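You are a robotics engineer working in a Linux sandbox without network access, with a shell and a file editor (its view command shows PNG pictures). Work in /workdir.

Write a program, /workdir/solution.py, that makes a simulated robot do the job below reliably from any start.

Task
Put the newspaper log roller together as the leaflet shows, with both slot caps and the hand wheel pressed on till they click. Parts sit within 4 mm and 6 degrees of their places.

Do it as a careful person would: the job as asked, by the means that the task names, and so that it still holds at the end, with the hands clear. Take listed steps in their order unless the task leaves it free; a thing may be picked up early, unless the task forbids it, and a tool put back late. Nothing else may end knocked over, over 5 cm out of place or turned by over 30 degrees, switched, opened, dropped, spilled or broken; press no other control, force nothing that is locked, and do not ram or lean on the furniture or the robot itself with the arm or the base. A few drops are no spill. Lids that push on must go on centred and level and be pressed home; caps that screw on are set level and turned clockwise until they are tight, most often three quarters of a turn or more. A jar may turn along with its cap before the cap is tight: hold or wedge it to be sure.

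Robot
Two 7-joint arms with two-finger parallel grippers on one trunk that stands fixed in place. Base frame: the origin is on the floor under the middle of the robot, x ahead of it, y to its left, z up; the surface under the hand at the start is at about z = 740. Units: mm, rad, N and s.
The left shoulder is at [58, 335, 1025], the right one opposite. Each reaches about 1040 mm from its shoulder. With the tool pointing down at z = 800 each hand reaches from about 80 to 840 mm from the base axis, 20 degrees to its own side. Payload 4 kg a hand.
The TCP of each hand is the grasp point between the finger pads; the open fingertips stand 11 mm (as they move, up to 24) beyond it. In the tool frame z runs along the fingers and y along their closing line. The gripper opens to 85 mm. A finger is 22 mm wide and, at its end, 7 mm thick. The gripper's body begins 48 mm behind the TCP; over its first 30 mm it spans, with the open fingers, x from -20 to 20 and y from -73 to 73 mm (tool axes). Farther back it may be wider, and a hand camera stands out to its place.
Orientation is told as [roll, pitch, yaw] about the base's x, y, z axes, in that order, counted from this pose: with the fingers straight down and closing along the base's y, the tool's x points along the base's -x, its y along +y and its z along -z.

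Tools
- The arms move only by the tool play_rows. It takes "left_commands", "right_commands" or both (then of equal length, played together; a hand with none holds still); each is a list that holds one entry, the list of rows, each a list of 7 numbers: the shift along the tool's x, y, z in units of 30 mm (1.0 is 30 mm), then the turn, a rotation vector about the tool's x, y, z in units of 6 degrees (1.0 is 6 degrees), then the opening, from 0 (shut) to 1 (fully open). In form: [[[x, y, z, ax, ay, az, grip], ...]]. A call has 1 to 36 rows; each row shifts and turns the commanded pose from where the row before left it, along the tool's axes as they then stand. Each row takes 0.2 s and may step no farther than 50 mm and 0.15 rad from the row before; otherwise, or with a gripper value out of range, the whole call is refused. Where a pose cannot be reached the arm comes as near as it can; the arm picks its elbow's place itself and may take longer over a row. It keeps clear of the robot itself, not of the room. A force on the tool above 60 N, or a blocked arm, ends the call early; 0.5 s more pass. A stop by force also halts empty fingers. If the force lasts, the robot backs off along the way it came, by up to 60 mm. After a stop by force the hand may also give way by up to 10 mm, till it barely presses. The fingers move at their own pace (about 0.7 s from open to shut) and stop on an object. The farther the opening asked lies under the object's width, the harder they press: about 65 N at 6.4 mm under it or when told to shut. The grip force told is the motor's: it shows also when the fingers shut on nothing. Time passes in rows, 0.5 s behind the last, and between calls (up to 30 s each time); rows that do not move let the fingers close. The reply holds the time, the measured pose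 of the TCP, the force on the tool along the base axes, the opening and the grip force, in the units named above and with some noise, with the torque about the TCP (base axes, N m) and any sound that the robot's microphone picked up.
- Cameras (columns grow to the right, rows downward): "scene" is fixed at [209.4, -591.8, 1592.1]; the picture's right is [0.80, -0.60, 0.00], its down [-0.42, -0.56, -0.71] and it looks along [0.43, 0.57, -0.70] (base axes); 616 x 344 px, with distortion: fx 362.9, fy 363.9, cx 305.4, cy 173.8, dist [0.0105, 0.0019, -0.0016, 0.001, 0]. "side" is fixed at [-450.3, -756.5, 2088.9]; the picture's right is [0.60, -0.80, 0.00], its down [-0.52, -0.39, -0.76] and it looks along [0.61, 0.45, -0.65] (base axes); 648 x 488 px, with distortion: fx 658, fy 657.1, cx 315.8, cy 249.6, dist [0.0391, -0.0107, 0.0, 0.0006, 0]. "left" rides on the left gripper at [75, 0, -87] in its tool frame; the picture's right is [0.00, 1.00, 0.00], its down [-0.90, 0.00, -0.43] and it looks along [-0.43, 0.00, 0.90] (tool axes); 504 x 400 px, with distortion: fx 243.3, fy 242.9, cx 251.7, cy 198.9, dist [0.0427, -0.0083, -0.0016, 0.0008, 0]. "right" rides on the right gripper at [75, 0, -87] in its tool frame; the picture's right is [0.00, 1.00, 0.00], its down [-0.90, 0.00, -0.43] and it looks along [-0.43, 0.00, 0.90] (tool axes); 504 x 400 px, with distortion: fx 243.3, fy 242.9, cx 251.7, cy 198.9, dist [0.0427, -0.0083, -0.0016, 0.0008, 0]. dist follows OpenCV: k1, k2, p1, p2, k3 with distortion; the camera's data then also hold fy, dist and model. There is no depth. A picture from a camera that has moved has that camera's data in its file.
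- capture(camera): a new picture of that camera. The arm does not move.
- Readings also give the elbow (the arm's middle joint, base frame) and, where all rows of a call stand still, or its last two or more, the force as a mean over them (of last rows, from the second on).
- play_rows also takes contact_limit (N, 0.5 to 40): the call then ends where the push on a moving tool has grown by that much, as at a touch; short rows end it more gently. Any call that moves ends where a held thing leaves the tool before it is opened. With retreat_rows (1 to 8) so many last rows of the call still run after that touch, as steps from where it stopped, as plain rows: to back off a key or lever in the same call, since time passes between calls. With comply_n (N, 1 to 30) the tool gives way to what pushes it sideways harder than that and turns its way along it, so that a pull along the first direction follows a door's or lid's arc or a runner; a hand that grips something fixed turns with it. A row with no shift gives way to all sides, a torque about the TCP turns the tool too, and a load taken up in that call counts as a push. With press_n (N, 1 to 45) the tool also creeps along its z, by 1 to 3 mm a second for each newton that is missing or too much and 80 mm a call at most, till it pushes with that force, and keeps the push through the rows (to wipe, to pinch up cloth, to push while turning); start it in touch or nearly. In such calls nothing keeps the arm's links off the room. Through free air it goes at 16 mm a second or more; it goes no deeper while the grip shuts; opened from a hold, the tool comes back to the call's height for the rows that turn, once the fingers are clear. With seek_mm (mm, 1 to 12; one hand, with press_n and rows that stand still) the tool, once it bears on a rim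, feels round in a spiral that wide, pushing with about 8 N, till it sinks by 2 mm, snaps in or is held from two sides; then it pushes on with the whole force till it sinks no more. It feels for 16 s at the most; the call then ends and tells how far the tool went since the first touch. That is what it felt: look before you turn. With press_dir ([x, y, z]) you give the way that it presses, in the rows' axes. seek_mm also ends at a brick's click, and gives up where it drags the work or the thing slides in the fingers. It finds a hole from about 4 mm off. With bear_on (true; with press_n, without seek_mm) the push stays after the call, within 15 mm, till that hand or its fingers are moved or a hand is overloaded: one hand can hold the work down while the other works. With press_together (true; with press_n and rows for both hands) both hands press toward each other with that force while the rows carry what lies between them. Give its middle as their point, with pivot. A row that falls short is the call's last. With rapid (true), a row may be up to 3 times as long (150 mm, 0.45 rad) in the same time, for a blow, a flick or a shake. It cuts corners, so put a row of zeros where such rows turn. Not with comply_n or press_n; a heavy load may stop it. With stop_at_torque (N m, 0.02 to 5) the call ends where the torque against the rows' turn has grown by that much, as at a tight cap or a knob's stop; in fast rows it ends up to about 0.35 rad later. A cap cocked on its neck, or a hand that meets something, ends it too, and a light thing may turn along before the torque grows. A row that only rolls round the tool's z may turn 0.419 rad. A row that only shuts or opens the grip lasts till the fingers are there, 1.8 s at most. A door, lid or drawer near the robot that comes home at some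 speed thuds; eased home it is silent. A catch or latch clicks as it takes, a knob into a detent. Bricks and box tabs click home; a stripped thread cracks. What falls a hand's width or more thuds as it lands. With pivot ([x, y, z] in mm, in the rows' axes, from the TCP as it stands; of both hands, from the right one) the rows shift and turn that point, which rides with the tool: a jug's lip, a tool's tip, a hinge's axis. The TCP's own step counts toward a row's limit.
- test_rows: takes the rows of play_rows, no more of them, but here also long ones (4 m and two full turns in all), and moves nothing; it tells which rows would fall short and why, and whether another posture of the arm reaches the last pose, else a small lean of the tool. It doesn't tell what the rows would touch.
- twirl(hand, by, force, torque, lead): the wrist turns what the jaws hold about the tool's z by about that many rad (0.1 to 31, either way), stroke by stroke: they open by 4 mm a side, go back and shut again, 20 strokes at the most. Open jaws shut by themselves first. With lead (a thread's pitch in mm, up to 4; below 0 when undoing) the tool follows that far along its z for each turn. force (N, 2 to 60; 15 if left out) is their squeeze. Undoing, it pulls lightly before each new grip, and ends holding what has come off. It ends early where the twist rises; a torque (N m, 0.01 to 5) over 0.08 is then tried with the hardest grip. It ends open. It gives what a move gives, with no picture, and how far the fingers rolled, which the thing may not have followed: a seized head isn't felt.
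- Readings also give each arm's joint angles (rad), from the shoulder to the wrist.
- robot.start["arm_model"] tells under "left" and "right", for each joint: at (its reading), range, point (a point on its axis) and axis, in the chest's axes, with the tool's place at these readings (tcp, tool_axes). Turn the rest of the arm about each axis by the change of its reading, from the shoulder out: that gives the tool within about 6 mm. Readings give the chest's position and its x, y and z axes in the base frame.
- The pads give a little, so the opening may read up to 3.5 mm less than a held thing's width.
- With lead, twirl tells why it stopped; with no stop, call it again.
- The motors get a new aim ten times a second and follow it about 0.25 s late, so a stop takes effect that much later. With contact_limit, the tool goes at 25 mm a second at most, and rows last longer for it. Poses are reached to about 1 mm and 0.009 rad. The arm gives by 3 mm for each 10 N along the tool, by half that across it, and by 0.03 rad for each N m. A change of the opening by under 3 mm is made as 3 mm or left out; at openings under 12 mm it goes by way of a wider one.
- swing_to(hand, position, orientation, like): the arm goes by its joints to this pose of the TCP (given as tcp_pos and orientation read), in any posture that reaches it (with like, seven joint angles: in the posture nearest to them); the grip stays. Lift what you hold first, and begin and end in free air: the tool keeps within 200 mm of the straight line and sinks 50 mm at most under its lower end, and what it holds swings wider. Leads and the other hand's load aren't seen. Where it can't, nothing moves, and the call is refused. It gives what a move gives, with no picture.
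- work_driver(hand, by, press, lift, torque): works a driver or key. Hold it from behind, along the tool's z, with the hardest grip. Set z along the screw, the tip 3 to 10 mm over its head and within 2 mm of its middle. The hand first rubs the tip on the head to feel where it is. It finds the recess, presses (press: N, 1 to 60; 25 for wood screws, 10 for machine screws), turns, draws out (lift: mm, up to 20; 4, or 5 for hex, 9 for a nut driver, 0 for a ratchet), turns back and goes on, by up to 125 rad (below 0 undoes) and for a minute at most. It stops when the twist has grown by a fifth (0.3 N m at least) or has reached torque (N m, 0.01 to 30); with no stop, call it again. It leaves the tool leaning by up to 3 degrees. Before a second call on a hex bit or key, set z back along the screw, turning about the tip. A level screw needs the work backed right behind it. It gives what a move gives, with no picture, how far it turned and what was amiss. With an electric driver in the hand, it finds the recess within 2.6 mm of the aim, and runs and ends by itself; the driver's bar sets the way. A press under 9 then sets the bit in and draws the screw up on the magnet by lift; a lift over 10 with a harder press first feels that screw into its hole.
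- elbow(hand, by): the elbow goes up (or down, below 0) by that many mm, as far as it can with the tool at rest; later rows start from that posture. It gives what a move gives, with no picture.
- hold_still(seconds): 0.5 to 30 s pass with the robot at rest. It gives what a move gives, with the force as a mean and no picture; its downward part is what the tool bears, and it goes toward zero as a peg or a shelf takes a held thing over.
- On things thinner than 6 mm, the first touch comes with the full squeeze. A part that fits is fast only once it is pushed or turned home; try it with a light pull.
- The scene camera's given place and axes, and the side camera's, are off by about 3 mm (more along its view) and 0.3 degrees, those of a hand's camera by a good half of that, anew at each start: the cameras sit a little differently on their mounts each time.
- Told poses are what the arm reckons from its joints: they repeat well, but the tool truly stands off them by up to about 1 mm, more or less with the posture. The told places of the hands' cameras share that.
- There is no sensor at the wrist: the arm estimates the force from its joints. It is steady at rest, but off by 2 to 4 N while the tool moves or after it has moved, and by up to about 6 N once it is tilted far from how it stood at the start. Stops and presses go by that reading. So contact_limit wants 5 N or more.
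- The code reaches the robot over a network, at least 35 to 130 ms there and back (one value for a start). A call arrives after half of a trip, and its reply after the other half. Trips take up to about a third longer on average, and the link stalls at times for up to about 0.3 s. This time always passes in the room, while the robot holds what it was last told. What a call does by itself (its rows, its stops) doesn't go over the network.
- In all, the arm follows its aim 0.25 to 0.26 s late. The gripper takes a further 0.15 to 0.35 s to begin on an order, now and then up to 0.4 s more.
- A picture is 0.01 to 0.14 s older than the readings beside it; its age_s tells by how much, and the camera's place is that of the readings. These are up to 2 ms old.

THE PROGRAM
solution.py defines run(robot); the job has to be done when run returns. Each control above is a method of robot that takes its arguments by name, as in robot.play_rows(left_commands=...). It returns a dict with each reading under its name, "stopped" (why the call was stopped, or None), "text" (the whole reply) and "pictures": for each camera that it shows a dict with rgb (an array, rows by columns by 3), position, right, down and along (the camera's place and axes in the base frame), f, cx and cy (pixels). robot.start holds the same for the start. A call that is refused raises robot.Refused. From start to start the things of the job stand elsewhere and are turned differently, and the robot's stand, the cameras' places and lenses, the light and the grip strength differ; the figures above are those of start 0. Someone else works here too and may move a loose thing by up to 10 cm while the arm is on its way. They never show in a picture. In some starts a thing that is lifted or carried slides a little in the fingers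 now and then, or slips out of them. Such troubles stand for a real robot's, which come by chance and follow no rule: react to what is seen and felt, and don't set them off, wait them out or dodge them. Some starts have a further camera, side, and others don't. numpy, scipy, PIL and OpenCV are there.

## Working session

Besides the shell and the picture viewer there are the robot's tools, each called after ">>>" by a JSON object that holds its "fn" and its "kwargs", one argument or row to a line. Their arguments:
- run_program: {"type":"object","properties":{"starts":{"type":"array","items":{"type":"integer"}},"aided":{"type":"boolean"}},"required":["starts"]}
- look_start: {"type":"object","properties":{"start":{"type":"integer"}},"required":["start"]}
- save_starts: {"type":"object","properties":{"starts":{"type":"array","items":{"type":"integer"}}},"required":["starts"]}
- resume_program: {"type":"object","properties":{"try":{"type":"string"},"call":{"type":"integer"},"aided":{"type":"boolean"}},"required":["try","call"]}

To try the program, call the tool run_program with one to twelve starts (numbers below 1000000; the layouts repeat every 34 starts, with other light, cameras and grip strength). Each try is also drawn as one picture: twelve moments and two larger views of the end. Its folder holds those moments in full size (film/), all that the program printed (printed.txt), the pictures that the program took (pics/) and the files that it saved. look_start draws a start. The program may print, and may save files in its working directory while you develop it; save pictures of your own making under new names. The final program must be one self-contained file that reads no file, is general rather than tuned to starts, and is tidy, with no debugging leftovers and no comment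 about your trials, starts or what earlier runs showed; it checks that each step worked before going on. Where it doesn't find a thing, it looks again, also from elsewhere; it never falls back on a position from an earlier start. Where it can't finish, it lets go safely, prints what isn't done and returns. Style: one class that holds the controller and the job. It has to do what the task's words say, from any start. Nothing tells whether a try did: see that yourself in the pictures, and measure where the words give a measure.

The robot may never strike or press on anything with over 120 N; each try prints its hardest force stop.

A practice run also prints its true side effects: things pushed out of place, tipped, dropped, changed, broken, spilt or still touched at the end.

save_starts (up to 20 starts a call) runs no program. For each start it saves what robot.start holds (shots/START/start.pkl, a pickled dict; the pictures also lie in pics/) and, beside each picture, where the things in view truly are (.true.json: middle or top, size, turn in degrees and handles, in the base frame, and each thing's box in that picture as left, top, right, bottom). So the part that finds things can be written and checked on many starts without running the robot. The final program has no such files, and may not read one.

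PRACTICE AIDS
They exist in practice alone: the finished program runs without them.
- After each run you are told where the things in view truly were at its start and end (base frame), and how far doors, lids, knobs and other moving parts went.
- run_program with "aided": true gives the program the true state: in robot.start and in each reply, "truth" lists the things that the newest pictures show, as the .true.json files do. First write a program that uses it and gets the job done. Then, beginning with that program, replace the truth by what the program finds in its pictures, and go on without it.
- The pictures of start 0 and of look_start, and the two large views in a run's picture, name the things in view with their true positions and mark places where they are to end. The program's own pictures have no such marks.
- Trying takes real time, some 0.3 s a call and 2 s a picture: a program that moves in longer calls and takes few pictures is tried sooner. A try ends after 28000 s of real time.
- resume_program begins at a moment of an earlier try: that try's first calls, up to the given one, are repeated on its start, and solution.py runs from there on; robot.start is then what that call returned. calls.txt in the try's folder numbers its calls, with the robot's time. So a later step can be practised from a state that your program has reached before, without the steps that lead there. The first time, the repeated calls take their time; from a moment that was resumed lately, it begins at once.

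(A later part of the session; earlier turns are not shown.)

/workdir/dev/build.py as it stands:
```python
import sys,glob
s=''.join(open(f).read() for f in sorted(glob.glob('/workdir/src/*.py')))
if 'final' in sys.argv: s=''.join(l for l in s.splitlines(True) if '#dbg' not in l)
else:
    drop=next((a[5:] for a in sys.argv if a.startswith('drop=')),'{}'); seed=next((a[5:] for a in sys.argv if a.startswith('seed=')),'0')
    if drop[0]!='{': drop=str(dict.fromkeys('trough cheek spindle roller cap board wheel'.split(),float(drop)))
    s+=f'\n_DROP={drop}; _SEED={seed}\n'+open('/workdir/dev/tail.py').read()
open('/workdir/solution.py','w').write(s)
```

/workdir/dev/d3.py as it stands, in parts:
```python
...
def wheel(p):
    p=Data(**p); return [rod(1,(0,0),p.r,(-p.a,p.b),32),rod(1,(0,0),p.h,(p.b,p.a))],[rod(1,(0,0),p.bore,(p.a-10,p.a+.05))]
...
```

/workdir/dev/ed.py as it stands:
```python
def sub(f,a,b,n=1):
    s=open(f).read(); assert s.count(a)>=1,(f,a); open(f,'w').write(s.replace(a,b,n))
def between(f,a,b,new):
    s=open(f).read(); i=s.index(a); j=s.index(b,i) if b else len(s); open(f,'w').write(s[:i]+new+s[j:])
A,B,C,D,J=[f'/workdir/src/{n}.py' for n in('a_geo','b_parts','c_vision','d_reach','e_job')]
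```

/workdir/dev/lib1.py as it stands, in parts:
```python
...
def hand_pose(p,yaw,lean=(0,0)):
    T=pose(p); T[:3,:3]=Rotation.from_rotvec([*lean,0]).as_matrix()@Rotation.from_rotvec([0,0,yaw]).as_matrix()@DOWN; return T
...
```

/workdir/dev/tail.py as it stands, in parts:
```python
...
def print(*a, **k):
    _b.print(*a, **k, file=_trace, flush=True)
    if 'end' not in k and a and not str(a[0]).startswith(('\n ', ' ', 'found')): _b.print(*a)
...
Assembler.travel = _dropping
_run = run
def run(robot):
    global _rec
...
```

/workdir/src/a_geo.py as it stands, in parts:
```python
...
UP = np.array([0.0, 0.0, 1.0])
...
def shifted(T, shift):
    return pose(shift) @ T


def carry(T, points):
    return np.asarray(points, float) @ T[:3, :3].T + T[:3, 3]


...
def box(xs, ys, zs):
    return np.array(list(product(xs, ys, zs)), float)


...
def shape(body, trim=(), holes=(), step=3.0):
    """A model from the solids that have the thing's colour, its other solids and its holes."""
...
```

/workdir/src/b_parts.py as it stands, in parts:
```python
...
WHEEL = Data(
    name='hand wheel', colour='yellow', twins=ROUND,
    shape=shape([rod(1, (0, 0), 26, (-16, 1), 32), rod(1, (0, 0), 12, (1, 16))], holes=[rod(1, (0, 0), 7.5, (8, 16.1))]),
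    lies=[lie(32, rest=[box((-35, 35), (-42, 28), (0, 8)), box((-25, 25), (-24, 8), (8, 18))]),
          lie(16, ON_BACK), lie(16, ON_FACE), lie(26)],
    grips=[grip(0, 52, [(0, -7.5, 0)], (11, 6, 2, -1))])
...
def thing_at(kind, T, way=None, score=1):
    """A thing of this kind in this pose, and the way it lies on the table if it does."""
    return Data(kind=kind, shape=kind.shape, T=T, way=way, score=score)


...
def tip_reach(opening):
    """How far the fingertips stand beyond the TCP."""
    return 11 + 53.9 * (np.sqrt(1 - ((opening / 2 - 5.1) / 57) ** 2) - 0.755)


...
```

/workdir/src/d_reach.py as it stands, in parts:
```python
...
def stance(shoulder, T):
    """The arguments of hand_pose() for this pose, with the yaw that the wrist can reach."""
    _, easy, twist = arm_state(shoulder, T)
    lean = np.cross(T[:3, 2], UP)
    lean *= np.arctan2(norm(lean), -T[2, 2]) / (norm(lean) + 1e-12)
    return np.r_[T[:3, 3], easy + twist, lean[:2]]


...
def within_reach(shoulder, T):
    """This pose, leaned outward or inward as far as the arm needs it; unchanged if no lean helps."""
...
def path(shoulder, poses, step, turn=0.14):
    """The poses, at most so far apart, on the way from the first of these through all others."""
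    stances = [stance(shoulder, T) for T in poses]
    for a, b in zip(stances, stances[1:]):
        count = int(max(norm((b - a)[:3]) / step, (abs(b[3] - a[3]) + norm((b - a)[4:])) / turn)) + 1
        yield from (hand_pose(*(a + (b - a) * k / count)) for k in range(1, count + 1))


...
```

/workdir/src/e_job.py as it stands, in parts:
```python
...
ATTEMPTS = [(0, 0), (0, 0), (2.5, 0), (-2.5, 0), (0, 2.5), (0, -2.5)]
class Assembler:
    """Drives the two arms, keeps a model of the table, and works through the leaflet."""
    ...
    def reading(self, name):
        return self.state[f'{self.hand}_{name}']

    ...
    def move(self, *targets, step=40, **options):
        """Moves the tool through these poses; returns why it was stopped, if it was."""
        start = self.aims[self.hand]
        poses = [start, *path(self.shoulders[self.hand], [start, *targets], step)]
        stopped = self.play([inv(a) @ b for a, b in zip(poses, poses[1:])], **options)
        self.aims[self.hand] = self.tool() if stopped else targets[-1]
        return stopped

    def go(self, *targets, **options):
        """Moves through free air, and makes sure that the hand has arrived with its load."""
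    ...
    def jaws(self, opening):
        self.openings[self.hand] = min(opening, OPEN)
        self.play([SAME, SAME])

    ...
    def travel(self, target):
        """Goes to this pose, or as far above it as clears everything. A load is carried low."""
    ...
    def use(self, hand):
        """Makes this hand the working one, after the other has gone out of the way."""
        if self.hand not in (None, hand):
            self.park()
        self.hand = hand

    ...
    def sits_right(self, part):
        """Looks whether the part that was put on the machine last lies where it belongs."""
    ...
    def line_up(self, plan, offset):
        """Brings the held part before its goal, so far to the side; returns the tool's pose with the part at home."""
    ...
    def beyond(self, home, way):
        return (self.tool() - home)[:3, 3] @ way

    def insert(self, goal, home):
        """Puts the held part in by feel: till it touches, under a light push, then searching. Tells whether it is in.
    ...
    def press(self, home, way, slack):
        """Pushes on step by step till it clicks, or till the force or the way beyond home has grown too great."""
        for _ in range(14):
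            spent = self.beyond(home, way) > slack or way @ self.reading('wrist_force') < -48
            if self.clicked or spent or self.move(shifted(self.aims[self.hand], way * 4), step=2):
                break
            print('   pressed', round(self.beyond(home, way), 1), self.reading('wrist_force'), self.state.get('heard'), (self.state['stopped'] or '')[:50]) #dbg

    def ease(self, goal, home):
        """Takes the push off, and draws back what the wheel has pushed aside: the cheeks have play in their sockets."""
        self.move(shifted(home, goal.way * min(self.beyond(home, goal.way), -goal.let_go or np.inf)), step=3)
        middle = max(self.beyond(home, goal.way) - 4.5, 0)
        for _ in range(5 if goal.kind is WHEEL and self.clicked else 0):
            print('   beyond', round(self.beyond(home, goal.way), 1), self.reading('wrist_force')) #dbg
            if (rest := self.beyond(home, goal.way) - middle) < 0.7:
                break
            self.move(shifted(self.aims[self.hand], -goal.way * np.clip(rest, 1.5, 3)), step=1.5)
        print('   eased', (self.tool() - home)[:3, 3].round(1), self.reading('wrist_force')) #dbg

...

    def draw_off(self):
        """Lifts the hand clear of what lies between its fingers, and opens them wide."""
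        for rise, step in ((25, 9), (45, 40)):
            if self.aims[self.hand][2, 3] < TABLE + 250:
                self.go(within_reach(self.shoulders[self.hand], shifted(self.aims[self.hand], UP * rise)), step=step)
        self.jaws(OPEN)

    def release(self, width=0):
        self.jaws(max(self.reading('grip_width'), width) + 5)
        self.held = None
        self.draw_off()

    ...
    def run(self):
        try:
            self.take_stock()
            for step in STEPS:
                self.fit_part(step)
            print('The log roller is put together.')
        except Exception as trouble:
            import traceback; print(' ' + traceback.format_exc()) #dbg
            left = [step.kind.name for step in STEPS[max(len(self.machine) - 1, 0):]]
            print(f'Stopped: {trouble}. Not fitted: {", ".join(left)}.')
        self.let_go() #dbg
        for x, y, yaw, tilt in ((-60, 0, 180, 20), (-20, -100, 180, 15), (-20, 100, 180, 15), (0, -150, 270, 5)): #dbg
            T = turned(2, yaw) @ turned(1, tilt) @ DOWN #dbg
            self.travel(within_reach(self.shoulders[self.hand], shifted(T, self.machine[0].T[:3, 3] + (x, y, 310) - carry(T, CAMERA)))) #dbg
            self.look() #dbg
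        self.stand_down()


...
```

>>> {"fn": "run_program", "kwargs": {
  "starts": [24,26,27,28,29,31,32,33],
  "aided": true
}}

```text
start 24: the program ran to its end; ended at 701 s after 395 calls; force stops 0; side effects: none; picture: runs/023_start24/film.png
truly, at the start (base frame, mm): side cheek middle [663.0, 398.0, 808.0], turned -118.0 degrees; side cheek middle [639.0, 352.0, 808.0], turned -118.0 degrees; water trough middle [486.0, 248.0, 754.0], turned -2.0 degrees; feed board middle [619.0, 539.0, 746.0], turned -159.0 degrees; winding spindle middle [616.0, -226.0, 759.0], turned -81.0 degrees; pressure roller middle [612.0, -284.0, 764.0], turned -81.0 degrees; slot cap middle [854.0, 365.0, 748.0], turned 102.0 degrees; slot cap middle [740.0, 276.0, 748.0], turned -123.0 degrees; hand wheel middle [570.0, -378.0, 772.0], turned -25.0 degrees; cheek holder middle [651.0, 375.0, 753.0], turned -118.0 degrees; shaft rest middle [608.0, -256.0, 752.0], turned -81.0 degrees
truly, at the end (base frame, mm): side cheek middle [640.0, 112.0, 818.0], turned 90.0 degrees; side cheek middle [640.0, -113.0, 818.0], turned -90.0 degrees; water trough middle [639.0, 0.0, 772.0], turned -90.0 degrees; feed board middle [580.0, 0.0, 809.0], turned 90.0 degrees; winding spindle middle [640.0, -15.0, 820.0], turned 180.0 degrees; pressure roller middle [640.0, -2.0, 846.0], turned 0.0 degrees; slot cap middle [640.0, 112.0, 876.0], turned 90.0 degrees; slot cap middle [640.0, -113.0, 876.0], turned -90.0 degrees; hand wheel middle [640.0, -152.0, 820.0], turned 0.0 degrees; wheel rest middle [566.0, -385.0, 749.0], turned -114.0 degrees
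the side cheek has left the fingers; looking again
the side cheek has left the fingers; looking again
The log roller is put together.
cpu 88.9 calls 396 pictures 109

start 26: the program ran to its end; ended at 441 s after 250 calls; force stops 0; side effects: none; picture: runs/023_start26/film.png
truly, at the start (base frame, mm): side cheek middle [651.0, 413.0, 808.0], turned -114.0 degrees; side cheek middle [631.0, 365.0, 808.0], turned -114.0 degrees; water trough middle [761.0, 155.0, 754.0], turned 95.0 degrees; feed board middle [504.0, 392.0, 746.0], turned -86.0 degrees; winding spindle middle [643.0, -197.0, 759.0], turned -93.0 degrees; pressure roller middle [627.0, -252.0, 764.0], turned -93.0 degrees; slot cap middle [552.0, 265.0, 748.0], turned 82.0 degrees; slot cap middle [627.0, 194.0, 748.0], turned 141.0 degrees; hand wheel middle [707.0, -346.0, 772.0], turned 8.0 degrees; shaft rest middle [628.0, -224.0, 752.0], turned -93.0 degrees; cheek holder middle [641.0, 389.0, 753.0], turned -114.0 degrees; wheel rest middle [708.0, -353.0, 749.0], turned -82.0 degrees
truly, at the end (base frame, mm): side cheek middle [640.0, 113.0, 818.0], turned -90.0 degrees; side cheek middle [640.0, -112.0, 818.0], turned -90.0 degrees; water trough middle [640.0, 1.0, 772.0], turned 90.0 degrees; feed board middle [580.0, 0.0, 809.0], turned 90.0 degrees; winding spindle middle [639.0, -14.0, 820.0], turned 180.0 degrees; pressure roller middle [639.0, 0.0, 846.0], turned 0.0 degrees; slot cap middle [640.0, 114.0, 876.0], turned 90.0 degrees; slot cap middle [640.0, -112.0, 876.0], turned 90.0 degrees; hand wheel middle [639.0, -151.0, 820.0], turned 0.0 degrees; cheek holder middle [641.0, 389.0, 753.0], turned -114.0 degrees
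The log roller is put together.
cpu 63.2 calls 251 pictures 60

start 27: the program ran to its end; ended at 517 s after 287 calls; force stops 0; side effects: none; picture: runs/023_start27/film.png
truly, at the start (base frame, mm): side cheek middle [728.0, 512.0, 808.0], turned -86.0 degrees; side cheek middle [732.0, 460.0, 808.0], turned -86.0 degrees; water trough middle [623.0, 334.0, 754.0], turned -24.0 degrees; feed board middle [512.0, 598.0, 746.0], turned 27.0 degrees; winding spindle middle [710.0, -124.0, 759.0], turned -83.0 degrees; pressure roller middle [704.0, -181.0, 764.0], turned -83.0 degrees; slot cap middle [559.0, 508.0, 748.0], turned -75.0 degrees; slot cap middle [903.0, 540.0, 748.0], turned -47.0 degrees; hand wheel middle [578.0, -289.0, 772.0], turned -25.0 degrees; wheel rest middle [575.0, -295.0, 749.0], turned -115.0 degrees; shaft rest middle [700.0, -153.0, 752.0], turned -83.0 degrees
truly, at the end (base frame, mm): side cheek middle [690.0, 212.0, 818.0], turned -90.0 degrees; side cheek middle [690.0, -12.0, 818.0], turned -90.0 degrees; water trough middle [690.0, 100.0, 772.0], turned -90.0 degrees; feed board middle [630.0, 100.0, 809.0], turned -90.0 degrees; winding spindle middle [690.0, 87.0, 820.0], turned 180.0 degrees; pressure roller middle [689.0, 101.0, 846.0], turned 0.0 degrees; slot cap middle [690.0, -12.0, 876.0], turned -90.0 degrees; slot cap middle [690.0, 213.0, 876.0], turned -90.0 degrees; hand wheel middle [689.0, -50.0, 820.0], turned 0.0 degrees
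the slot cap is no longer where it was; looking again
The log roller is put together.
cpu 52.3 calls 288 pictures 71

start 28: the program ran to its end; ended at 523 s after 296 calls; force stops 0; side effects: none; picture: runs/023_start28/film.png
truly, at the start (base frame, mm): side cheek middle [638.0, 251.0, 808.0], turned -87.0 degrees; side cheek middle [642.0, 199.0, 808.0], turned -87.0 degrees; water trough middle [519.0, 80.0, 754.0], turned 35.0 degrees; feed board middle [497.0, 386.0, 746.0], turned -13.0 degrees; winding spindle middle [661.0, -322.0, 759.0], turned -96.0 degrees; pressure roller middle [643.0, -377.0, 764.0], turned -96.0 degrees; slot cap middle [529.0, 275.0, 748.0], turned 132.0 degrees; slot cap middle [913.0, 128.0, 748.0], turned 149.0 degrees; hand wheel middle [730.0, -470.0, 772.0], turned 26.0 degrees; cheek holder middle [640.0, 225.0, 753.0], turned -87.0 degrees; shaft rest middle [646.0, -349.0, 752.0], turned -96.0 degrees
truly, at the end (base frame, mm): side cheek middle [690.0, 13.0, 818.0], turned -90.0 degrees; side cheek middle [690.0, -212.0, 818.0], turned -90.0 degrees; water trough middle [690.0, -100.0, 772.0], turned 90.0 degrees; feed board middle [630.0, -100.0, 809.0], turned -90.0 degrees; winding spindle middle [690.0, -113.0, 820.0], turned -180.0 degrees; pressure roller middle [690.0, -100.0, 846.0], turned 0.0 degrees; slot cap middle [690.0, -212.0, 876.0], turned 90.0 degrees; slot cap middle [690.0, 14.0, 876.0], turned 90.0 degrees; hand wheel middle [690.0, -250.0, 820.0], turned 0.0 degrees
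the water trough has left the fingers; looking again
The log roller is put together.
cpu 46.6 calls 297 pictures 75

start 29: the program ran to its end; ended at 426 s after 252 calls; force stops 0; side effects: none; picture: runs/023_start29/film.png
truly, at the start (base frame, mm): side cheek middle [662.0, 418.0, 808.0], turned -79.0 degrees; side cheek middle [672.0, 367.0, 808.0], turned -79.0 degrees; water trough middle [511.0, 196.0, 754.0], turned 18.0 degrees; feed board middle [735.0, 200.0, 746.0], turned -35.0 degrees; winding spindle middle [621.0, -190.0, 759.0], turned -90.0 degrees; pressure roller middle [608.0, -246.0, 764.0], turned -90.0 degrees; slot cap middle [802.0, 321.0, 748.0], turned -42.0 degrees; slot cap middle [528.0, 384.0, 748.0], turned -158.0 degrees; hand wheel middle [689.0, -357.0, 772.0], turned 37.0 degrees; cheek holder middle [667.0, 393.0, 753.0], turned -79.0 degrees; shaft rest middle [608.0, -218.0, 752.0], turned -90.0 degrees
truly, at the end (base frame, mm): side cheek middle [640.0, 113.0, 818.0], turned -90.0 degrees; side cheek middle [640.0, -112.0, 818.0], turned -90.0 degrees; water trough middle [640.0, 1.0, 772.0], turned -90.0 degrees; feed board middle [580.0, 0.0, 809.0], turned -90.0 degrees; winding spindle middle [640.0, -13.0, 820.0], turned 180.0 degrees; pressure roller middle [639.0, 1.0, 846.0], turned 0.0 degrees; slot cap middle [640.0, -112.0, 876.0], turned -90.0 degrees; slot cap middle [640.0, 115.0, 876.0], turned -90.0 degrees; hand wheel middle [639.0, -150.0, 820.0], turned 0.0 degrees
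The log roller is put together.
cpu 58.4 calls 253 pictures 59

start 31: the program ran to its end; ended at 532 s after 291 calls; force stops 0; side effects: none; picture: runs/023_start31/film.png
truly, at the start (base frame, mm): side cheek middle [697.0, 387.0, 808.0], turned -73.0 degrees; side cheek middle [712.0, 337.0, 808.0], turned -73.0 degrees; water trough middle [604.0, 173.0, 754.0], turned -141.0 degrees; feed board middle [444.0, 446.0, 746.0], turned 83.0 degrees; winding spindle middle [597.0, -233.0, 759.0], turned -120.0 degrees; pressure roller middle [557.0, -275.0, 764.0], turned -120.0 degrees; slot cap middle [572.0, -42.0, 748.0], turned 171.0 degrees; slot cap middle [812.0, 404.0, 748.0], turned -127.0 degrees; hand wheel middle [592.0, -428.0, 772.0], turned 14.0 degrees; shaft rest middle [572.0, -251.0, 752.0], turned -120.0 degrees
truly, at the end (base frame, mm): side cheek middle [690.0, 64.0, 818.0], turned -90.0 degrees; side cheek middle [690.0, -162.0, 818.0], turned -90.0 degrees; water trough middle [690.0, -49.0, 772.0], turned -90.0 degrees; feed board middle [630.0, -50.0, 809.0], turned -90.0 degrees; winding spindle middle [689.0, -61.0, 820.0], turned 180.0 degrees; pressure roller middle [689.0, -48.0, 847.0], turned 0.0 degrees; slot cap middle [690.0, -162.0, 876.0], turned 90.0 degrees; slot cap middle [690.0, 65.0, 876.0], turned -89.0 degrees; hand wheel middle [689.0, -198.0, 820.0], turned 1.0 degrees; wheel rest middle [594.0, -435.0, 749.0], turned -76.0 degrees
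the winding spindle has left the fingers; looking again
The log roller is put together.
cpu 66.0 calls 292 pictures 76

start 32: the program ran to its end; ended at 523 s after 289 calls; force stops 0; side effects: none; picture: runs/023_start32/film.png
truly, at the start (base frame, mm): side cheek middle [712.0, 441.0, 808.0], turned -100.0 degrees; side cheek middle [703.0, 390.0, 808.0], turned -100.0 degrees; water trough middle [562.0, 206.0, 754.0], turned -3.0 degrees; feed board middle [724.0, 315.0, 746.0], turned -3.0 degrees; winding spindle middle [623.0, -209.0, 759.0], turned -107.0 degrees; pressure roller middle [594.0, -258.0, 764.0], turned -107.0 degrees; slot cap middle [728.0, 172.0, 748.0], turned -175.0 degrees; slot cap middle [579.0, 362.0, 748.0], turned -55.0 degrees; hand wheel middle [663.0, -383.0, 772.0], turned 27.0 degrees; shaft rest middle [602.0, -232.0, 752.0], turned -107.0 degrees; wheel rest middle [666.0, -389.0, 749.0], turned -63.0 degrees
truly, at the end (base frame, mm): side cheek middle [640.0, 112.0, 818.0], turned -90.0 degrees; side cheek middle [640.0, -112.0, 818.0], turned -90.0 degrees; water trough middle [640.0, 1.0, 772.0], turned -90.0 degrees; feed board middle [580.0, 0.0, 809.0], turned -90.0 degrees; winding spindle middle [640.0, -14.0, 820.0], turned -180.0 degrees; pressure roller middle [640.0, -1.0, 846.0], turned 0.0 degrees; slot cap middle [640.0, -112.0, 876.0], turned -90.0 degrees; slot cap middle [640.0, 112.0, 876.0], turned -90.0 degrees; hand wheel middle [640.0, -151.0, 820.0], turned 0.0 degrees
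the slot cap has left the fingers; looking again
The log roller is put together.
cpu 63.2 calls 290 pictures 73

start 33: the program ran to its end; ended at 426 s after 243 calls; force stops 0; side effects: none; picture: runs/023_start33/film.png
truly, at the start (base frame, mm): side cheek middle [727.0, 367.0, 808.0], turned -58.0 degrees; side cheek middle [755.0, 323.0, 808.0], turned -58.0 degrees; water trough middle [746.0, 13.0, 754.0], turned -85.0 degrees; feed board middle [510.0, 246.0, 746.0], turned -18.0 degrees; winding spindle middle [635.0, -215.0, 759.0], turned -96.0 degrees; pressure roller middle [617.0, -269.0, 764.0], turned -96.0 degrees; slot cap middle [443.0, -22.0, 748.0], turned 176.0 degrees; slot cap middle [482.0, 375.0, 748.0], turned 127.0 degrees; hand wheel middle [662.0, -397.0, 772.0], turned 1.0 degrees; cheek holder middle [741.0, 345.0, 753.0], turned -58.0 degrees; shaft rest middle [620.0, -241.0, 752.0], turned -96.0 degrees
truly, at the end (base frame, mm): side cheek middle [640.0, 113.0, 818.0], turned -90.0 degrees; side cheek middle [640.0, -112.0, 818.0], turned -90.0 degrees; water trough middle [641.0, 0.0, 772.0], turned -90.0 degrees; feed board middle [580.0, 0.0, 809.0], turned -90.0 degrees; winding spindle middle [640.0, -13.0, 820.0], turned 180.0 degrees; pressure roller middle [640.0, 0.0, 846.0], turned 0.0 degrees; slot cap middle [640.0, -112.0, 876.0], turned 90.0 degrees; slot cap middle [640.0, 115.0, 876.0], turned 90.0 degrees; hand wheel middle [639.0, -150.0, 820.0], turned 0.0 degrees; wheel rest middle [662.0, -404.0, 749.0], turned -89.0 degrees
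The log roller is put together.
cpu 60.7 calls 244 pictures 57
```

```bash
cd /workdir; python3 dev/ev.py 023 | cut -c1-220; python3 - <<'E'
import sys; sys.path.insert(0,'dev')
from ed import *
between(J,"    def ease(self","    def draw_off",'''    def draw_back(self, home, way):
        """Draws the gripped part back to its home: the cheeks have play in their sockets, and lean when pushed."""
        middle = max(self.beyond(home, way) - 4.5, 0)
        for _ in range(5):
            print('   beyond', round(self.beyond(home, way), 1), self.reading('wrist_force')) #dbg
            if (rest := self.beyond(home, way) - middle) < 0.7:
                break
            self.move(shifted(self.aims[self.hand], -way * np.clip(rest, 1.5, 3)), step=1.5)

    def true_up(self, part, way, off):
        """Grips a fitted part anew that has been pushed about so far along the way, and draws it back."""
        self.use(part.plan.hand)
        self.travel(shifted(part.home, UP * 70))
        self.jaws(part.plan.hold.width + 16)
        self.go(shifted(part.home, way * off + UP * 25), shifted(part.home, way * off), step=10, contact_limit=12)
        self.jaws(part.plan.hold.shut)
        self.draw_back(part.home, way)
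        self.release()

    def push_home(self, part, way):
        """Presses a part that slides in the grip home with the shut fingertips, on the middle of its back."""
        shoulder, middle = self.shoulders[self.hand], part.T[:3, 3]
        back = middle + way * ((carry(part.T, np.vstack(part.shape.body)) - middle) @ way).min()
        tool = hand_pose(*back + UP * 25, stance(shoulder, part.home)[3], *0.3 * np.cross(way, UP)[:2])
        tool = within_reach(shoulder, tool)
        tips = carry(tool, box((-9, 9), (-7, 7), (tip_reach(0),)))
        tool = shifted(tool, back - tips[tips @ way > (tips @ way).max() - 1.5].mean(0))
        self.jaws(0)
        self.travel(shifted(tool, UP * 60 - way * 15))
        self.go(shifted(tool, -way * 15), step=10, contact_limit=12)
        self.move(shifted(tool, way * 10), step=3, contact_limit=8)
        self.press(tool, way, 12)
        self.move(shifted(tool, -way * 15), step=5)
        self.draw_off()
        if part.kind is WHEEL and self.clicked:
            self.true_up(part, way, 3.5)

    def place(self, plan):
        """Puts the held part in its place, lets go of it, and makes sure that it has clicked or sits right."""
        goal, way, self.clicked = plan.goal, plan.goal.way, False
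        for offset in ATTEMPTS:
            home = self.line_up(plan, offset)
            if self.insert(goal, home):
                break
            self.go(shifted(self.tool(), -way * (goal.depth + 12)), step=5)
            self.held.doubtful = True
        else:
            raise RuntimeError(f'the {goal.kind.name} does not go in')
        if goal.click:
            self.press(home, way, goal.click)
        if goal.click or goal.let_go:
            self.move(shifted(home, way * min(self.beyond(home, way), -goal.let_go or np.inf)), step=3)
        if goal.kind is WHEEL and self.clicked:
            self.draw_back(home, way)
        print('   eased', (self.tool() - home)[:3, 3].round(1), self.reading('wrist_force')) #dbg
        part = thing_at(goal.kind, goal.T, goal.lie)
        part.plan, part.home = plan, home
        (self.loose if goal.lie else self.machine).append(part)
        self.release(plan.hold.width)
        if goal.click and not self.clicked:
            self.push_home(part, way)
        if not (goal.lie or (self.clicked if goal.click else self.sits_right(part))):
            self.machine.pop()
            self.fallen[goal.kind.name] = [(goal.T, None)]
            raise RuntimeError(f'the {goal.kind.name} does not sit right')

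''')
sub(J,"""            print('The log roller""","""            *_, far_cap, _, wheel = self.machine
            self.true_up(far_cap, wheel.plan.goal.way, 0)
            print('The log roller""")
sub('dev/tail.py',"_run = run\n","""if 'nopress' in _DROP:
    _press = Assembler.press
    Assembler.press = lambda self, *a: None if self.held else _press(self, *a)
_run = run
""")
E
python3 dev/build.py drop="{'nopress':1}"; cat > /tmp/find_call.py <<'E'
E
grep -n "slot cap" runs/023_start29/trace.txt | cut -c1-100; grep -a -A14 "slot cap" runs/023_start29/trace.txt | head -40 | cut -c1-130
```

```text
023_start24 t=701 worst=2.2 roller [0, -2, -1] t90 | seeks 3 pushes 7 troubles 2 
023_start26 t=441 worst=2.0 roller [-1, 0, -1] t90 cap [0, 2, 0] | seeks 1 pushes 1 troubles 0 
023_start27 t=517 worst=1.7 roller [-1, 1, -1] t90 wheel [-1, 1, 0] t90 | seeks 1 pushes 1 troubles 1 
023_start28 t=523 worst=2.0 cap [0, 2, 0] | seeks 0 pushes 0 troubles 1 
023_start29 t=426 worst=3.0 roller [-1, 1, -1] t90 cap [0, 3, 0] wheel [-1, 1, 0] t90 | seeks 1 pushes 1 troubles 0 
023_start31 t=532 worst=3.2 cheek [0, 2, 0] spindle [-1, 3, 0] t90 roller [-1, 2, 0] t90 cap [0, 3, 0] wheel [-1, 3, 0] t90 | seeks 0 pushes 0 troubles 1 
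023_start32 t=523 worst=1.4 roller [0, -1, -1] t90 | seeks 1 pushes 2 troubles 1 
023_start33 t=426 worst=3.0 cap [0, 3, 0] wheel [-1, 1, 0] t90 | seeks 0 pushes 0 troubles 0 
41:  238 slot cap left 6.8 19 45 [ 7.  0. 21.] [-0.31  0.   -0.95] 1 
55:  287 slot cap left 3.3 19 45 [ 0.  0. 19.] [ 0.  0. -1.] 1 
  238 slot cap left 6.8 19 45 [ 7.  0. 21.] [-0.31  0.   -0.95] 1 
   seen 1.0 1.0 [2.5 0.1]   seen 1.0 1.0 [0.6 0.3]
   load [ 0.1  0.1 -1. ] [-0.1 -0.   0. ] 0.88 drift [-0.3 -0.6  1.1]
   load [ 0.3 -0.1 -1.2] [ 0. -0. -0.] 0.93 drift [-0.4 -0.5 -0.3]
   load [ 0.4  0.  -0.7] [-0. -0.  0.] 0.94 drift [-0.4 -0.6 -0.5]
   inserted True [ 0.6 -1.   1.8] [-1.2, 0.2, 2.0] None
   pressed -1.7 [-2.2, 0.5, 5.8] None 
   pressed -1.7 [-4.3, 1.1, 10.4] None 
   pressed -1.6 [-3.8, 0.9, 14.3] None 
   pressed -1.6 [-5.1, 1.5, 19.1] None 
   pressed -1.5 [-7.2, 1.8, 23.3] None 
   pressed -0.4 [-8.6, 3.5, 26.8] snap 
   eased [ 0.7 -0.8  0.6] [-0.5, -2.6, 2.7]

  287 slot cap left 3.3 19 45 [ 0.  0. 19.] [ 0.  0. -1.] 1 
   seen 1.0 1.0 [1.  0.5]   seen 1.0 1.0 [0.6 0.3]
   load [ 1.  -0.  -1.1] [ 0.  -0.1 -0. ] 0.95 drift [ 0.3 -0.5 -0.2]
   load [ 1.1 -0.1 -1.3] [-0.  -0.1  0. ] 0.98 drift [ 0.6 -0.4 -0.1]
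   inserted True [ 0.1 -0.1  9.9] [-0.5, 0.4, 2.1] None
   pushed [ 0.2 -0.3  9.9] [-2.2, 1.1, 10.1] None 
   sought [-1.  -0.7  2.6] [0.2, 0.6, 0.9] None it sank and bears again, or is held from
   pressed -2.4 [-1.4, 1.1, 6.3] None 
   pressed -2.2 [-3.2, 1.9, 11.8] None 
   pressed -2.0 [-3.7, 1.9, 17.1] None 
   pressed -2.0 [-4.8, 2.3, 21.1] None 
   pressed -2.0 [-6.4, 2.8, 26.4] None 
   pressed -0.8 [-8.3, 3.9, 31.1] snap 
   eased [ 0.8 -0.6  1.2] [1.0, -1.2, 0.3]
```

>>> {"fn": "run_program", "kwargs": {
  "starts": [29,33,22],
  "aided": true
}}

```text
start 29: the program ran to its end; ended at 512 s after 291 calls; force stops 0; side effects: none; picture: runs/024_start29/film.png
truly, at the start (base frame, mm): side cheek middle [662.0, 418.0, 808.0], turned -79.0 degrees; side cheek middle [672.0, 367.0, 808.0], turned -79.0 degrees; water trough middle [511.0, 196.0, 754.0], turned 18.0 degrees; feed board middle [735.0, 200.0, 746.0], turned -35.0 degrees; winding spindle middle [621.0, -190.0, 759.0], turned -90.0 degrees; pressure roller middle [608.0, -246.0, 764.0], turned -90.0 degrees; slot cap middle [802.0, 321.0, 748.0], turned -42.0 degrees; slot cap middle [528.0, 384.0, 748.0], turned -158.0 degrees; hand wheel middle [689.0, -357.0, 772.0], turned 37.0 degrees; cheek holder middle [667.0, 393.0, 753.0], turned -79.0 degrees; shaft rest middle [608.0, -218.0, 752.0], turned -90.0 degrees
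truly, at the end (base frame, mm): side cheek middle [640.0, 112.0, 818.0], turned -90.0 degrees; side cheek middle [640.0, -112.0, 818.0], turned -90.0 degrees; water trough middle [640.0, 0.0, 772.0], turned -90.0 degrees; feed board middle [580.0, 0.0, 809.0], turned -90.0 degrees; winding spindle middle [640.0, -12.0, 820.0], turned 180.0 degrees; pressure roller middle [640.0, 1.0, 846.0], turned 0.0 degrees; slot cap middle [640.0, -112.0, 876.0], turned -90.0 degrees; slot cap middle [640.0, 113.0, 876.0], turned -90.0 degrees; hand wheel middle [640.0, -149.0, 820.0], turned 0.0 degrees; cheek holder middle [667.0, 393.0, 753.0], turned -79.0 degrees
The log roller is put together.
cpu 51.6 calls 292 pictures 58

start 33: the program ran to its end; ended at 508 s after 288 calls; force stops 0; side effects: none; picture: runs/024_start33/film.png
truly, at the start (base frame, mm): side cheek middle [727.0, 367.0, 808.0], turned -58.0 degrees; side cheek middle [755.0, 323.0, 808.0], turned -58.0 degrees; water trough middle [746.0, 13.0, 754.0], turned -85.0 degrees; feed board middle [510.0, 246.0, 746.0], turned -18.0 degrees; winding spindle middle [635.0, -215.0, 759.0], turned -96.0 degrees; pressure roller middle [617.0, -269.0, 764.0], turned -96.0 degrees; slot cap middle [443.0, -22.0, 748.0], turned 176.0 degrees; slot cap middle [482.0, 375.0, 748.0], turned 127.0 degrees; hand wheel middle [662.0, -397.0, 772.0], turned 1.0 degrees; cheek holder middle [741.0, 345.0, 753.0], turned -58.0 degrees; shaft rest middle [620.0, -241.0, 752.0], turned -96.0 degrees
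truly, at the end (base frame, mm): side cheek middle [640.0, 112.0, 818.0], turned -90.0 degrees; side cheek middle [640.0, -112.0, 818.0], turned -90.0 degrees; water trough middle [639.0, 1.0, 772.0], turned -90.0 degrees; feed board middle [580.0, 0.0, 809.0], turned -90.0 degrees; winding spindle middle [640.0, -14.0, 820.0], turned 180.0 degrees; pressure roller middle [640.0, 0.0, 846.0], turned 0.0 degrees; slot cap middle [640.0, -112.0, 876.0], turned 90.0 degrees; slot cap middle [640.0, 112.0, 876.0], turned 90.0 degrees; hand wheel middle [640.0, -151.0, 820.0], turned 0.0 degrees; wheel rest middle [662.0, -404.0, 749.0], turned -89.0 degrees
The log roller is put together.
cpu 53.6 calls 289 pictures 58

start 22: the program ran to its end; ended at 1402 s after 744 calls; force stops 0; side effects: none; picture: runs/024_start22/film.png
truly, at the start (base frame, mm): side cheek middle [808.0, 367.0, 808.0], turned -60.0 degrees; side cheek middle [834.0, 322.0, 808.0], turned -60.0 degrees; water trough middle [647.0, 206.0, 754.0], turned -1.0 degrees; feed board middle [619.0, 280.0, 746.0], turned 179.0 degrees; winding spindle middle [560.0, -236.0, 759.0], turned -89.0 degrees; pressure roller middle [549.0, -292.0, 764.0], turned -89.0 degrees; slot cap middle [510.0, 91.0, 748.0], turned 112.0 degrees; slot cap middle [510.0, 425.0, 748.0], turned 166.0 degrees; hand wheel middle [734.0, -394.0, 772.0], turned -30.0 degrees; shaft rest middle [548.0, -264.0, 752.0], turned -89.0 degrees
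truly, at the end (base frame, mm): side cheek middle [640.0, -112.0, 818.0], turned -90.0 degrees; side cheek middle [640.0, 112.0, 818.0], turned -90.0 degrees; water trough middle [640.0, -1.0, 772.0], turned -90.0 degrees; feed board middle [619.0, 280.0, 746.0], turned 179.0 degrees; winding spindle middle [640.0, -13.0, 820.0], turned -180.0 degrees; pressure roller middle [640.0, 0.0, 846.0], turned 0.0 degrees; slot cap middle [640.0, -112.0, 876.0], turned 90.0 degrees; slot cap middle [511.0, 208.0, 748.0], turned -53.0 degrees; hand wheel middle [734.0, -394.0, 772.0], turned -30.0 degrees
the winding spindle has left the fingers; looking again
the slot cap has left the fingers; looking again
the slot cap has left the fingers; looking again
the slot cap does not go in; looking again
the slot cap has left the fingers; looking again
the slot cap has left the fingers; looking again
the left hand did not arrive (None); looking again
the left hand did not arrive (None); looking again
the left hand did not arrive (None); looking again
the left hand did not arrive (None); looking again
the left hand did not arrive (None); looking again
the left hand did not arrive (None); looking again
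the left hand did not arrive (None); looking again
the left hand did not arrive (None); looking again
the left hand did not arrive (None); looking again
the left hand did not arrive (None); looking again
the left hand did not arrive (None); looking again
the left hand did not arrive (None); looking again
the left hand did not arrive (None); looking again
Stopped: the slot cap could not be fitted. Not fitted: slot cap, feed board, hand wheel.
cpu 107.6 calls 745 pictures 223
```

```bash
cd /workdir; grep -a -n "" runs/024_start22/trace.txt | sed -n '28,175p' | grep -av "pressed\|^[0-9]*:$" | cut -c1-210; cat dev/tt.py
```

```text
28:   eased [ 0.3 -0.1  1.1] [-3.2, 0.4, 2.2]
29:   sits [1.1 0.4] [0.1 0.2 1.1] 0.93 0.99
31:  168 winding spindle right 4.1 22 48 [  0. -20. -15.] [0. 0. 1.] 1 
32:   seen 0.77 0.77 [1.8 0.2]   seen 0.8 0.82 [0.5 0.1]the winding spindle has left the fingers; looking again
33: TROUBLE 190.4 stopped in row 4 (right hand): the held thing left the tool; the commanded pose is now the measured one None 0.0 103
34:found [('wheel', [736.0, -393.0, 772.0], 0, 0.94), ('oller', [551.0, -291.0, 764.0], 0, 0.83), ('board', [620.0, 281.0, 746.0], 0, 0.87), ('t cap', [511.0, 426.0, 748.0], 0, 0.93), ('t cap', [511.0, 92.0, 74
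36:  266 winding spindle right 4.1 22 48 [  0. -20. -15.] [0. 0. 1.] 1 
37:   seen 0.78 0.78 [2.9 0.3]   seen 0.77 0.79 [0.3 0. ]
38:   load [-1.  -0.8  0.2] [ 0.2 -0.   0.1] 0.93 drift [-0.1 -3.  -0.5]
39:   load [-0.3 -0.7  1.2] [0.2 0.  0.1] 0.94 drift [ 0.4 -4.3 -0.9]
40:   load [-1.1 -1.   1.3] [ 0.3 -0.   0.2] 0.94 drift [-0.3 -2.7 -0.5]
41:   load [-0.8 -0.8  1.1] [ 0.2 -0.   0.1] 0.94 drift [-0.1 -3.1 -0.5]
42:   inserted True [-0.1 -0.   0.4] [-0.5, 0.6, -1.6] None
43:   eased [-0.1 -0.   0.4] [-0.5, 0.6, -1.6]
44:   sits [1.8 0.3] [-0.1 -0.6 -1.7] 0.97 0.99
46:  308 pressure roller right 4.1 32 58 [  0.  19. -11.] [0.   0.1  0.99] 1 
47:   seen 0.88 0.88 [1.7 0.2]   seen 0.84 0.95 [0.7 0.1]
48:   load [-1.1  0.2 -0.5] [-0. -0.  0.] 0.94 drift [-2.2 -0.5 -0.2]
49:   load [-1.3  0.  -0.2] [-0. -0.  0.] 0.91 drift [-2.2 -0.9 -0.6]
50:   inserted True [0.2 0.7 0.5] [-0.8, -0.3, -2.5] None
51:   eased [0.2 0.7 0.5] [-0.8, -0.3, -2.5]
52:   sits [1.5 0.8] [ 0.   0.3 -1.5] 0.96 0.99
54:  340 slot cap right 2.7 19 45 [ 0.  0. 19.] [ 0.  0. -1.] 1 
55:   seen 0.95 0.95 [0.9 1.1]   seen 0.91 0.95 [1.1 0.1]
56:   load [ 0.2 -0.  -0.2] [ 0. -0. -0.] 0.91 drift [-0.3 -0.9  0.4]
57:   load [ 0.2  0.2 -0.1] [-0.1 -0.   0.1] 0.91 drift [-0.3 -1.2  0.2]
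58:   inserted True [-0.2 -0.1  8.9] [1.2, 2.5, -0.8] None
59:   pushed [0.  0.1 9. ] [-1.3, 1.7, 10.0] None 
60:   sought [-1.3 -0.9  1.4] [1.6, 1.7, 0.0] None  it sank and bears again, or is held fro
61:   eased [ 0.2 -0.1  0.9] [-0.1, 1.7, 2.5]
69:  394 slot cap left 3.7 19 45 [ 0.  0. 19.] [ 0.  0. -1.] 1 
70:   seen 0.99 0.99 [2.3 0. ]   seen 1.0 1.0 [0.5 0.2]the slot cap has left the fingers; looking again
71: TROUBLE 415.1 stopped in row 6 (left hand): the held thing left the tool; the commanded pose is now the measured one None 0.0 229
72:found [('wheel', [737.0, -392.0, 772.0], 0, 0.91), ('board', [620.0, 282.0, 746.0], 0, 0.89), ('t cap', [536.0, 396.0, 748.0], 0, 1.0)]
74:  480 slot cap left 9.2 19 45 [ 15.   0. -20.] [-0.59  0.    0.81] 1 STOPOVER
75:   seen 1.0 1.0 [2.2 0. ]   seen 0.6 0.3 [0.1 0.3]
76:   load [-1.  -0.1 -0.3] [ 0. -0. -0.] 0.81 drift [ 0.  0. -0.]
77:   load [-1.  -0.1 -0.7] [ 0.  0. -0.] 0.91 drift [ 0.  0. -0.]
78:   inserted True [0.5 0.2 0.8] [0.2, 1.1, 3.1] None
79:   eased [0.5 0.2 0.8] [0.2, 1.1, 3.1]
81:  511 slot cap left 9.6 19 45 [12.  0. 14.] [-0.67  0.   -0.74] 1 
82:   seen 1.0 1.0 [4.1 0.5]   seen 1.0 1.0 [0.1 0.7]the slot cap has left the fingers; looking again
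83: TROUBLE 527.5 stopped in row 19 (left hand): the held thing left the tool; the commanded pose is now the measured one None 0.0 291
84:found [('wheel', [736.0, -392.0, 772.0], 0, 0.94), ('board', [620.0, 281.0, 746.0], 0, 0.92), ('t cap', [628.0, 321.0, 748.0], 0, 0.72)]
86:  592 slot cap left 3.7 47 65 [ 0.  0. 16.] [ 0.  0. -1.] 1 
87:   seen 0.91 0.91 [1.  0.3]   seen 0.78 0.86 [1.1 0.4]
88:   load [ 0.7 -0.   1.5] [ 0.1  0.  -0.1] 1.0 drift [-0.8 -1.9  0.2]
89:   load [0.5 0.  1.5] [ 0.   0.  -0.1] 0.92 drift [-0.7 -2.1  0.7]
90:   inserted True [-0.4  0.3  8.2] [-2.4, -1.0, 2.2] None
91:   pushed [-0.5 -0.3  8. ] [-3.6, -1.5, 10.0] None 
92:   sought [-0.5  0.5  8.5] [-0.3, -1.5, 8.0] None 
94:   load [-2.9 -0.   0.7] [ 0.1 14.7 -0.1] 0.98 drift [-1.2 -2.1 -0.2]
95:   load [-2.4  0.   1.2] [ 0.  14.7 -0. ] 0.98 drift [-1.3 -2.5  0.1]
96:   load [-2.6  0.   0.8] [ 0.  14.4 -0. ] 0.96 drift [-0.9 -2.5  0.1]
97:   inserted True [ 0.5  0.2 10.8] [-3.1, -1.4, 0.8] None
98:   pushed [ 0.5 -1.5 10.8] [-4.2, -1.4, 9.2] None 
99:   sought [ 4.8  3.6 11.3] [-5.7, -1.6, 8.0] None 
101:   load [-0.3 -0.   0.8] [-0.   4.5  0. ] 1.0 drift [-0.5 -2.1  0.6]
102:   load [-1.1  0.   1.1] [ 0.   5.7 -0. ] 0.88 drift [-0.3 -1.9  0.8]
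103:   inserted True [1.4 0.2 8.5] [-3.3, 0.7, 1.3] None
104:   pushed [ 1.2 -0.   8.5] [-2.8, 0.8, 9.7] None 
105:   sought [0.4 0.7 8.5] [-1.1, -1.6, 6.4] None 
107:   load [-0.1 -0.   0.5] [ 0.   4.2 -0. ] 1.0 drift [-1.2 -3.2  0. ]
108:   load [ 0.2  0.  -0. ] [-0.   5.5  0. ] 1.0 drift [-1.5 -2.8 -0.1]
109:   load [-2.7  0.   0.3] [ 0.  14.4 -0. ] 0.97 drift [-1.3 -3.3  0.4]
110:   load [-0.3 -0.   0.9] [ 0.  4. -0.] 0.87 drift [-1.3 -3.1 -0.1]
111:   inserted True [ 0.4 -0.3  9.1] [-2.4, -1.8, 2.3] None
112:   pushed [ 0.5 -0.5  9.1] [-4.6, -1.9, 10.4] None 
113:   sought [ 0.8 -1.3  9.2] [0.7, -1.5, 6.9] None 
115:   load [-0.2  0.   0.6] [-0.   4.4  0. ] 0.99 drift [-1.3 -2.2 -0.1]
116:   load [-2.6  0.   0.2] [-0.  14.4  0. ] 0.94 drift [-1.2 -2.7 -0.6]
117:   load [-0.4  0.   0.6] [-0.   4.4  0. ] 0.93 drift [-1.  -2.4  0.1]
118:   load [-2.7  0.  -0. ] [ 0.  14.4 -0. ] 0.94 drift [-0.9 -2.3 -0.2]
119:   inserted True [ 0.4 -0.2 12.2] [-1.4, 0.5, 0.9] None
120:   pushed [ 0.5 -0.7 12.1] [-2.7, -0.4, 10.3] None 
121:   sought [ 4.5  3.2 11.8] [-4.9, 1.7, 8.7] None 
123:   load [2.7 0.  1. ] [-0.  -6.5  0. ] 1.0 drift [-0.4 -2.7  0.6]
124:   load [-3.8 -0.   4.4] [-0.   2.6  0. ] 0.95 drift [-0.8 -1.7  0.2]
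125:   load [-3.3  0.   0.6] [ 0.  14.6 -0. ] 0.94 drift [-0.8 -2.8  0.7]
126:   load [-0.4 -0.   1. ] [-0.   3.9  0. ] 0.89 drift [-0.9 -3.1 -0.2]
127:   inserted True [0.3 0.2 8.9] [-3.8, -0.8, 0.2] None
128:   pushed [ 0.4 -0.6  9. ] [-4.4, -1.6, 9.4] None 
129:   sought [ 1.4 -0.5  8.9] [-7.0, -1.3, 8.5] None 
130:the slot cap does not go in; looking again
131: TROUBLE 767.4 None None 46.4 402
132:found [('wheel', [736.0, -393.0, 772.0], 0, 0.92), ('board', [620.0, 281.0, 746.0], 0, 0.91), ('t cap', [626.0, 321.0, 748.0], 0, 0.64)]
134:  844 slot cap left 3.7 47 65 [ 0.  0. 16.] [ 0.  0. -1.] 1 
135:   seen 0.86 0.86 [0.7 0.8]   seen 0.87 0.92 [0.2 1.5]the slot cap has left the fingers; looking again
136: TROUBLE 861.8 stopped in row 26 (left hand): the held thing left the tool; the commanded pose is now the measured one thud 20.2 449
137:found [('wheel', [736.0, -392.0, 772.0], 0, 0.88), ('board', [620.0, 281.0, 746.0], 0, 0.88), ('t cap', [636.0, 186.0, 748.0], 0, 1.0)]
139:  927 slot cap left 11.2 19 37 [-19.   0. -21.] [0.67 0.   0.74] 1 STOPOVER
140:   seen 0.85 0.85 [0.4 0.9]   seen 0.77 0.72 [2.  0.4]
141:   load [1.7 0.2 3.3] [-0.1 -0.1  0.1] 0.51 drift [-0.2 -2.8 -0.5]
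142:   load [0.8 0.  0.8] [ 0.  0. -0.] 0.57 drift [-0.2 -2.4 -0.7]
143:   load [1.8 0.1 3.1] [-0.  -0.1  0. ] 0.5 drift [ 0.3 -2.8 -0.6]
144:   load [0.7 0.1 0.9] [-0.1  0.   0. ] 0.45 drift [-0.2 -2.6 -0.8]
145:   inserted True [-0.6 -0.6  0.4] [-0.3, 1.5, 1.6] None
146:   eased [-0.6 -0.6  0.4] [-0.3, 1.5, 1.6]
148:  972 slot cap left 8.5 19 45 [12.  0. 14.] [-0.67  0.   -0.74] 1 
149:   seen 0.54 0.54 [0.9 0.6]   seen 0.56 0.61 [0.1 0.4]the slot cap has left the fingers; looking again
150: TROUBLE 994.3 stopped in row 21 (left hand): the held thing left the tool; the commanded pose is now the measured one None 0.0 517
151:the left hand did not arrive (None); looking again
152: TROUBLE 1047.6 None None 85.3 546
153:the left hand did not arrive (None); looking again
154: TROUBLE 1098.3 None None 85.3 573
155:the left hand did not arrive (None); looking again
156: TROUBLE 1101.0 None None 85.3 576
157:the left hand did not arrive (None); looking again
158: TROUBLE 1103.7 None None 85.3 579
159:the left hand did not arrive (None); looking again
160: TROUBLE 1106.4 None None 85.3 582
161:the left hand did not arrive (None); looking again
162: TROUBLE 1156.0 None None 85.3 609
163:the left hand did not arrive (None); looking again
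164: TROUBLE 1208.4 None None 85.3 637
165:the left hand did not arrive (None); looking again
166: TROUBLE 1259.0 None None 85.3 664
167:the left hand did not arrive (None); looking again
168: TROUBLE 1261.7 None None 85.3 667
169:the left hand did not arrive (None); looking again
170: TROUBLE 1264.4 None None 85.3 670
171:the left hand did not arrive (None); looking again
172: TROUBLE 1267.1 None None 85.3 673
173:the left hand did not arrive (None); looking again
174: TROUBLE 1316.8 None None 85.3 700
175:the left hand did not arrive (None); looking again
# changes of the true poses over a run
from s0 import *
L=log(sys.argv[1]); name=sys.argv[2]; lo,hi=(map(int,sys.argv[3:5]) if len(sys.argv)>4 else (0,9999)); seen=[]
for i,(n,kw,r) in enumerate(L):
    for t in r.get('truth') or []:
        if name in t['name'] and lo<=i<=hi:
            k=np.r_[t['centre'],t['tilt']]
            if not any(np.abs(k-q).max()<1.5 for q in seen[-3:]): seen.append(k); print(i,n[:4],t['centre'],t['yaw'],t['tilt'],end=' | ')
```

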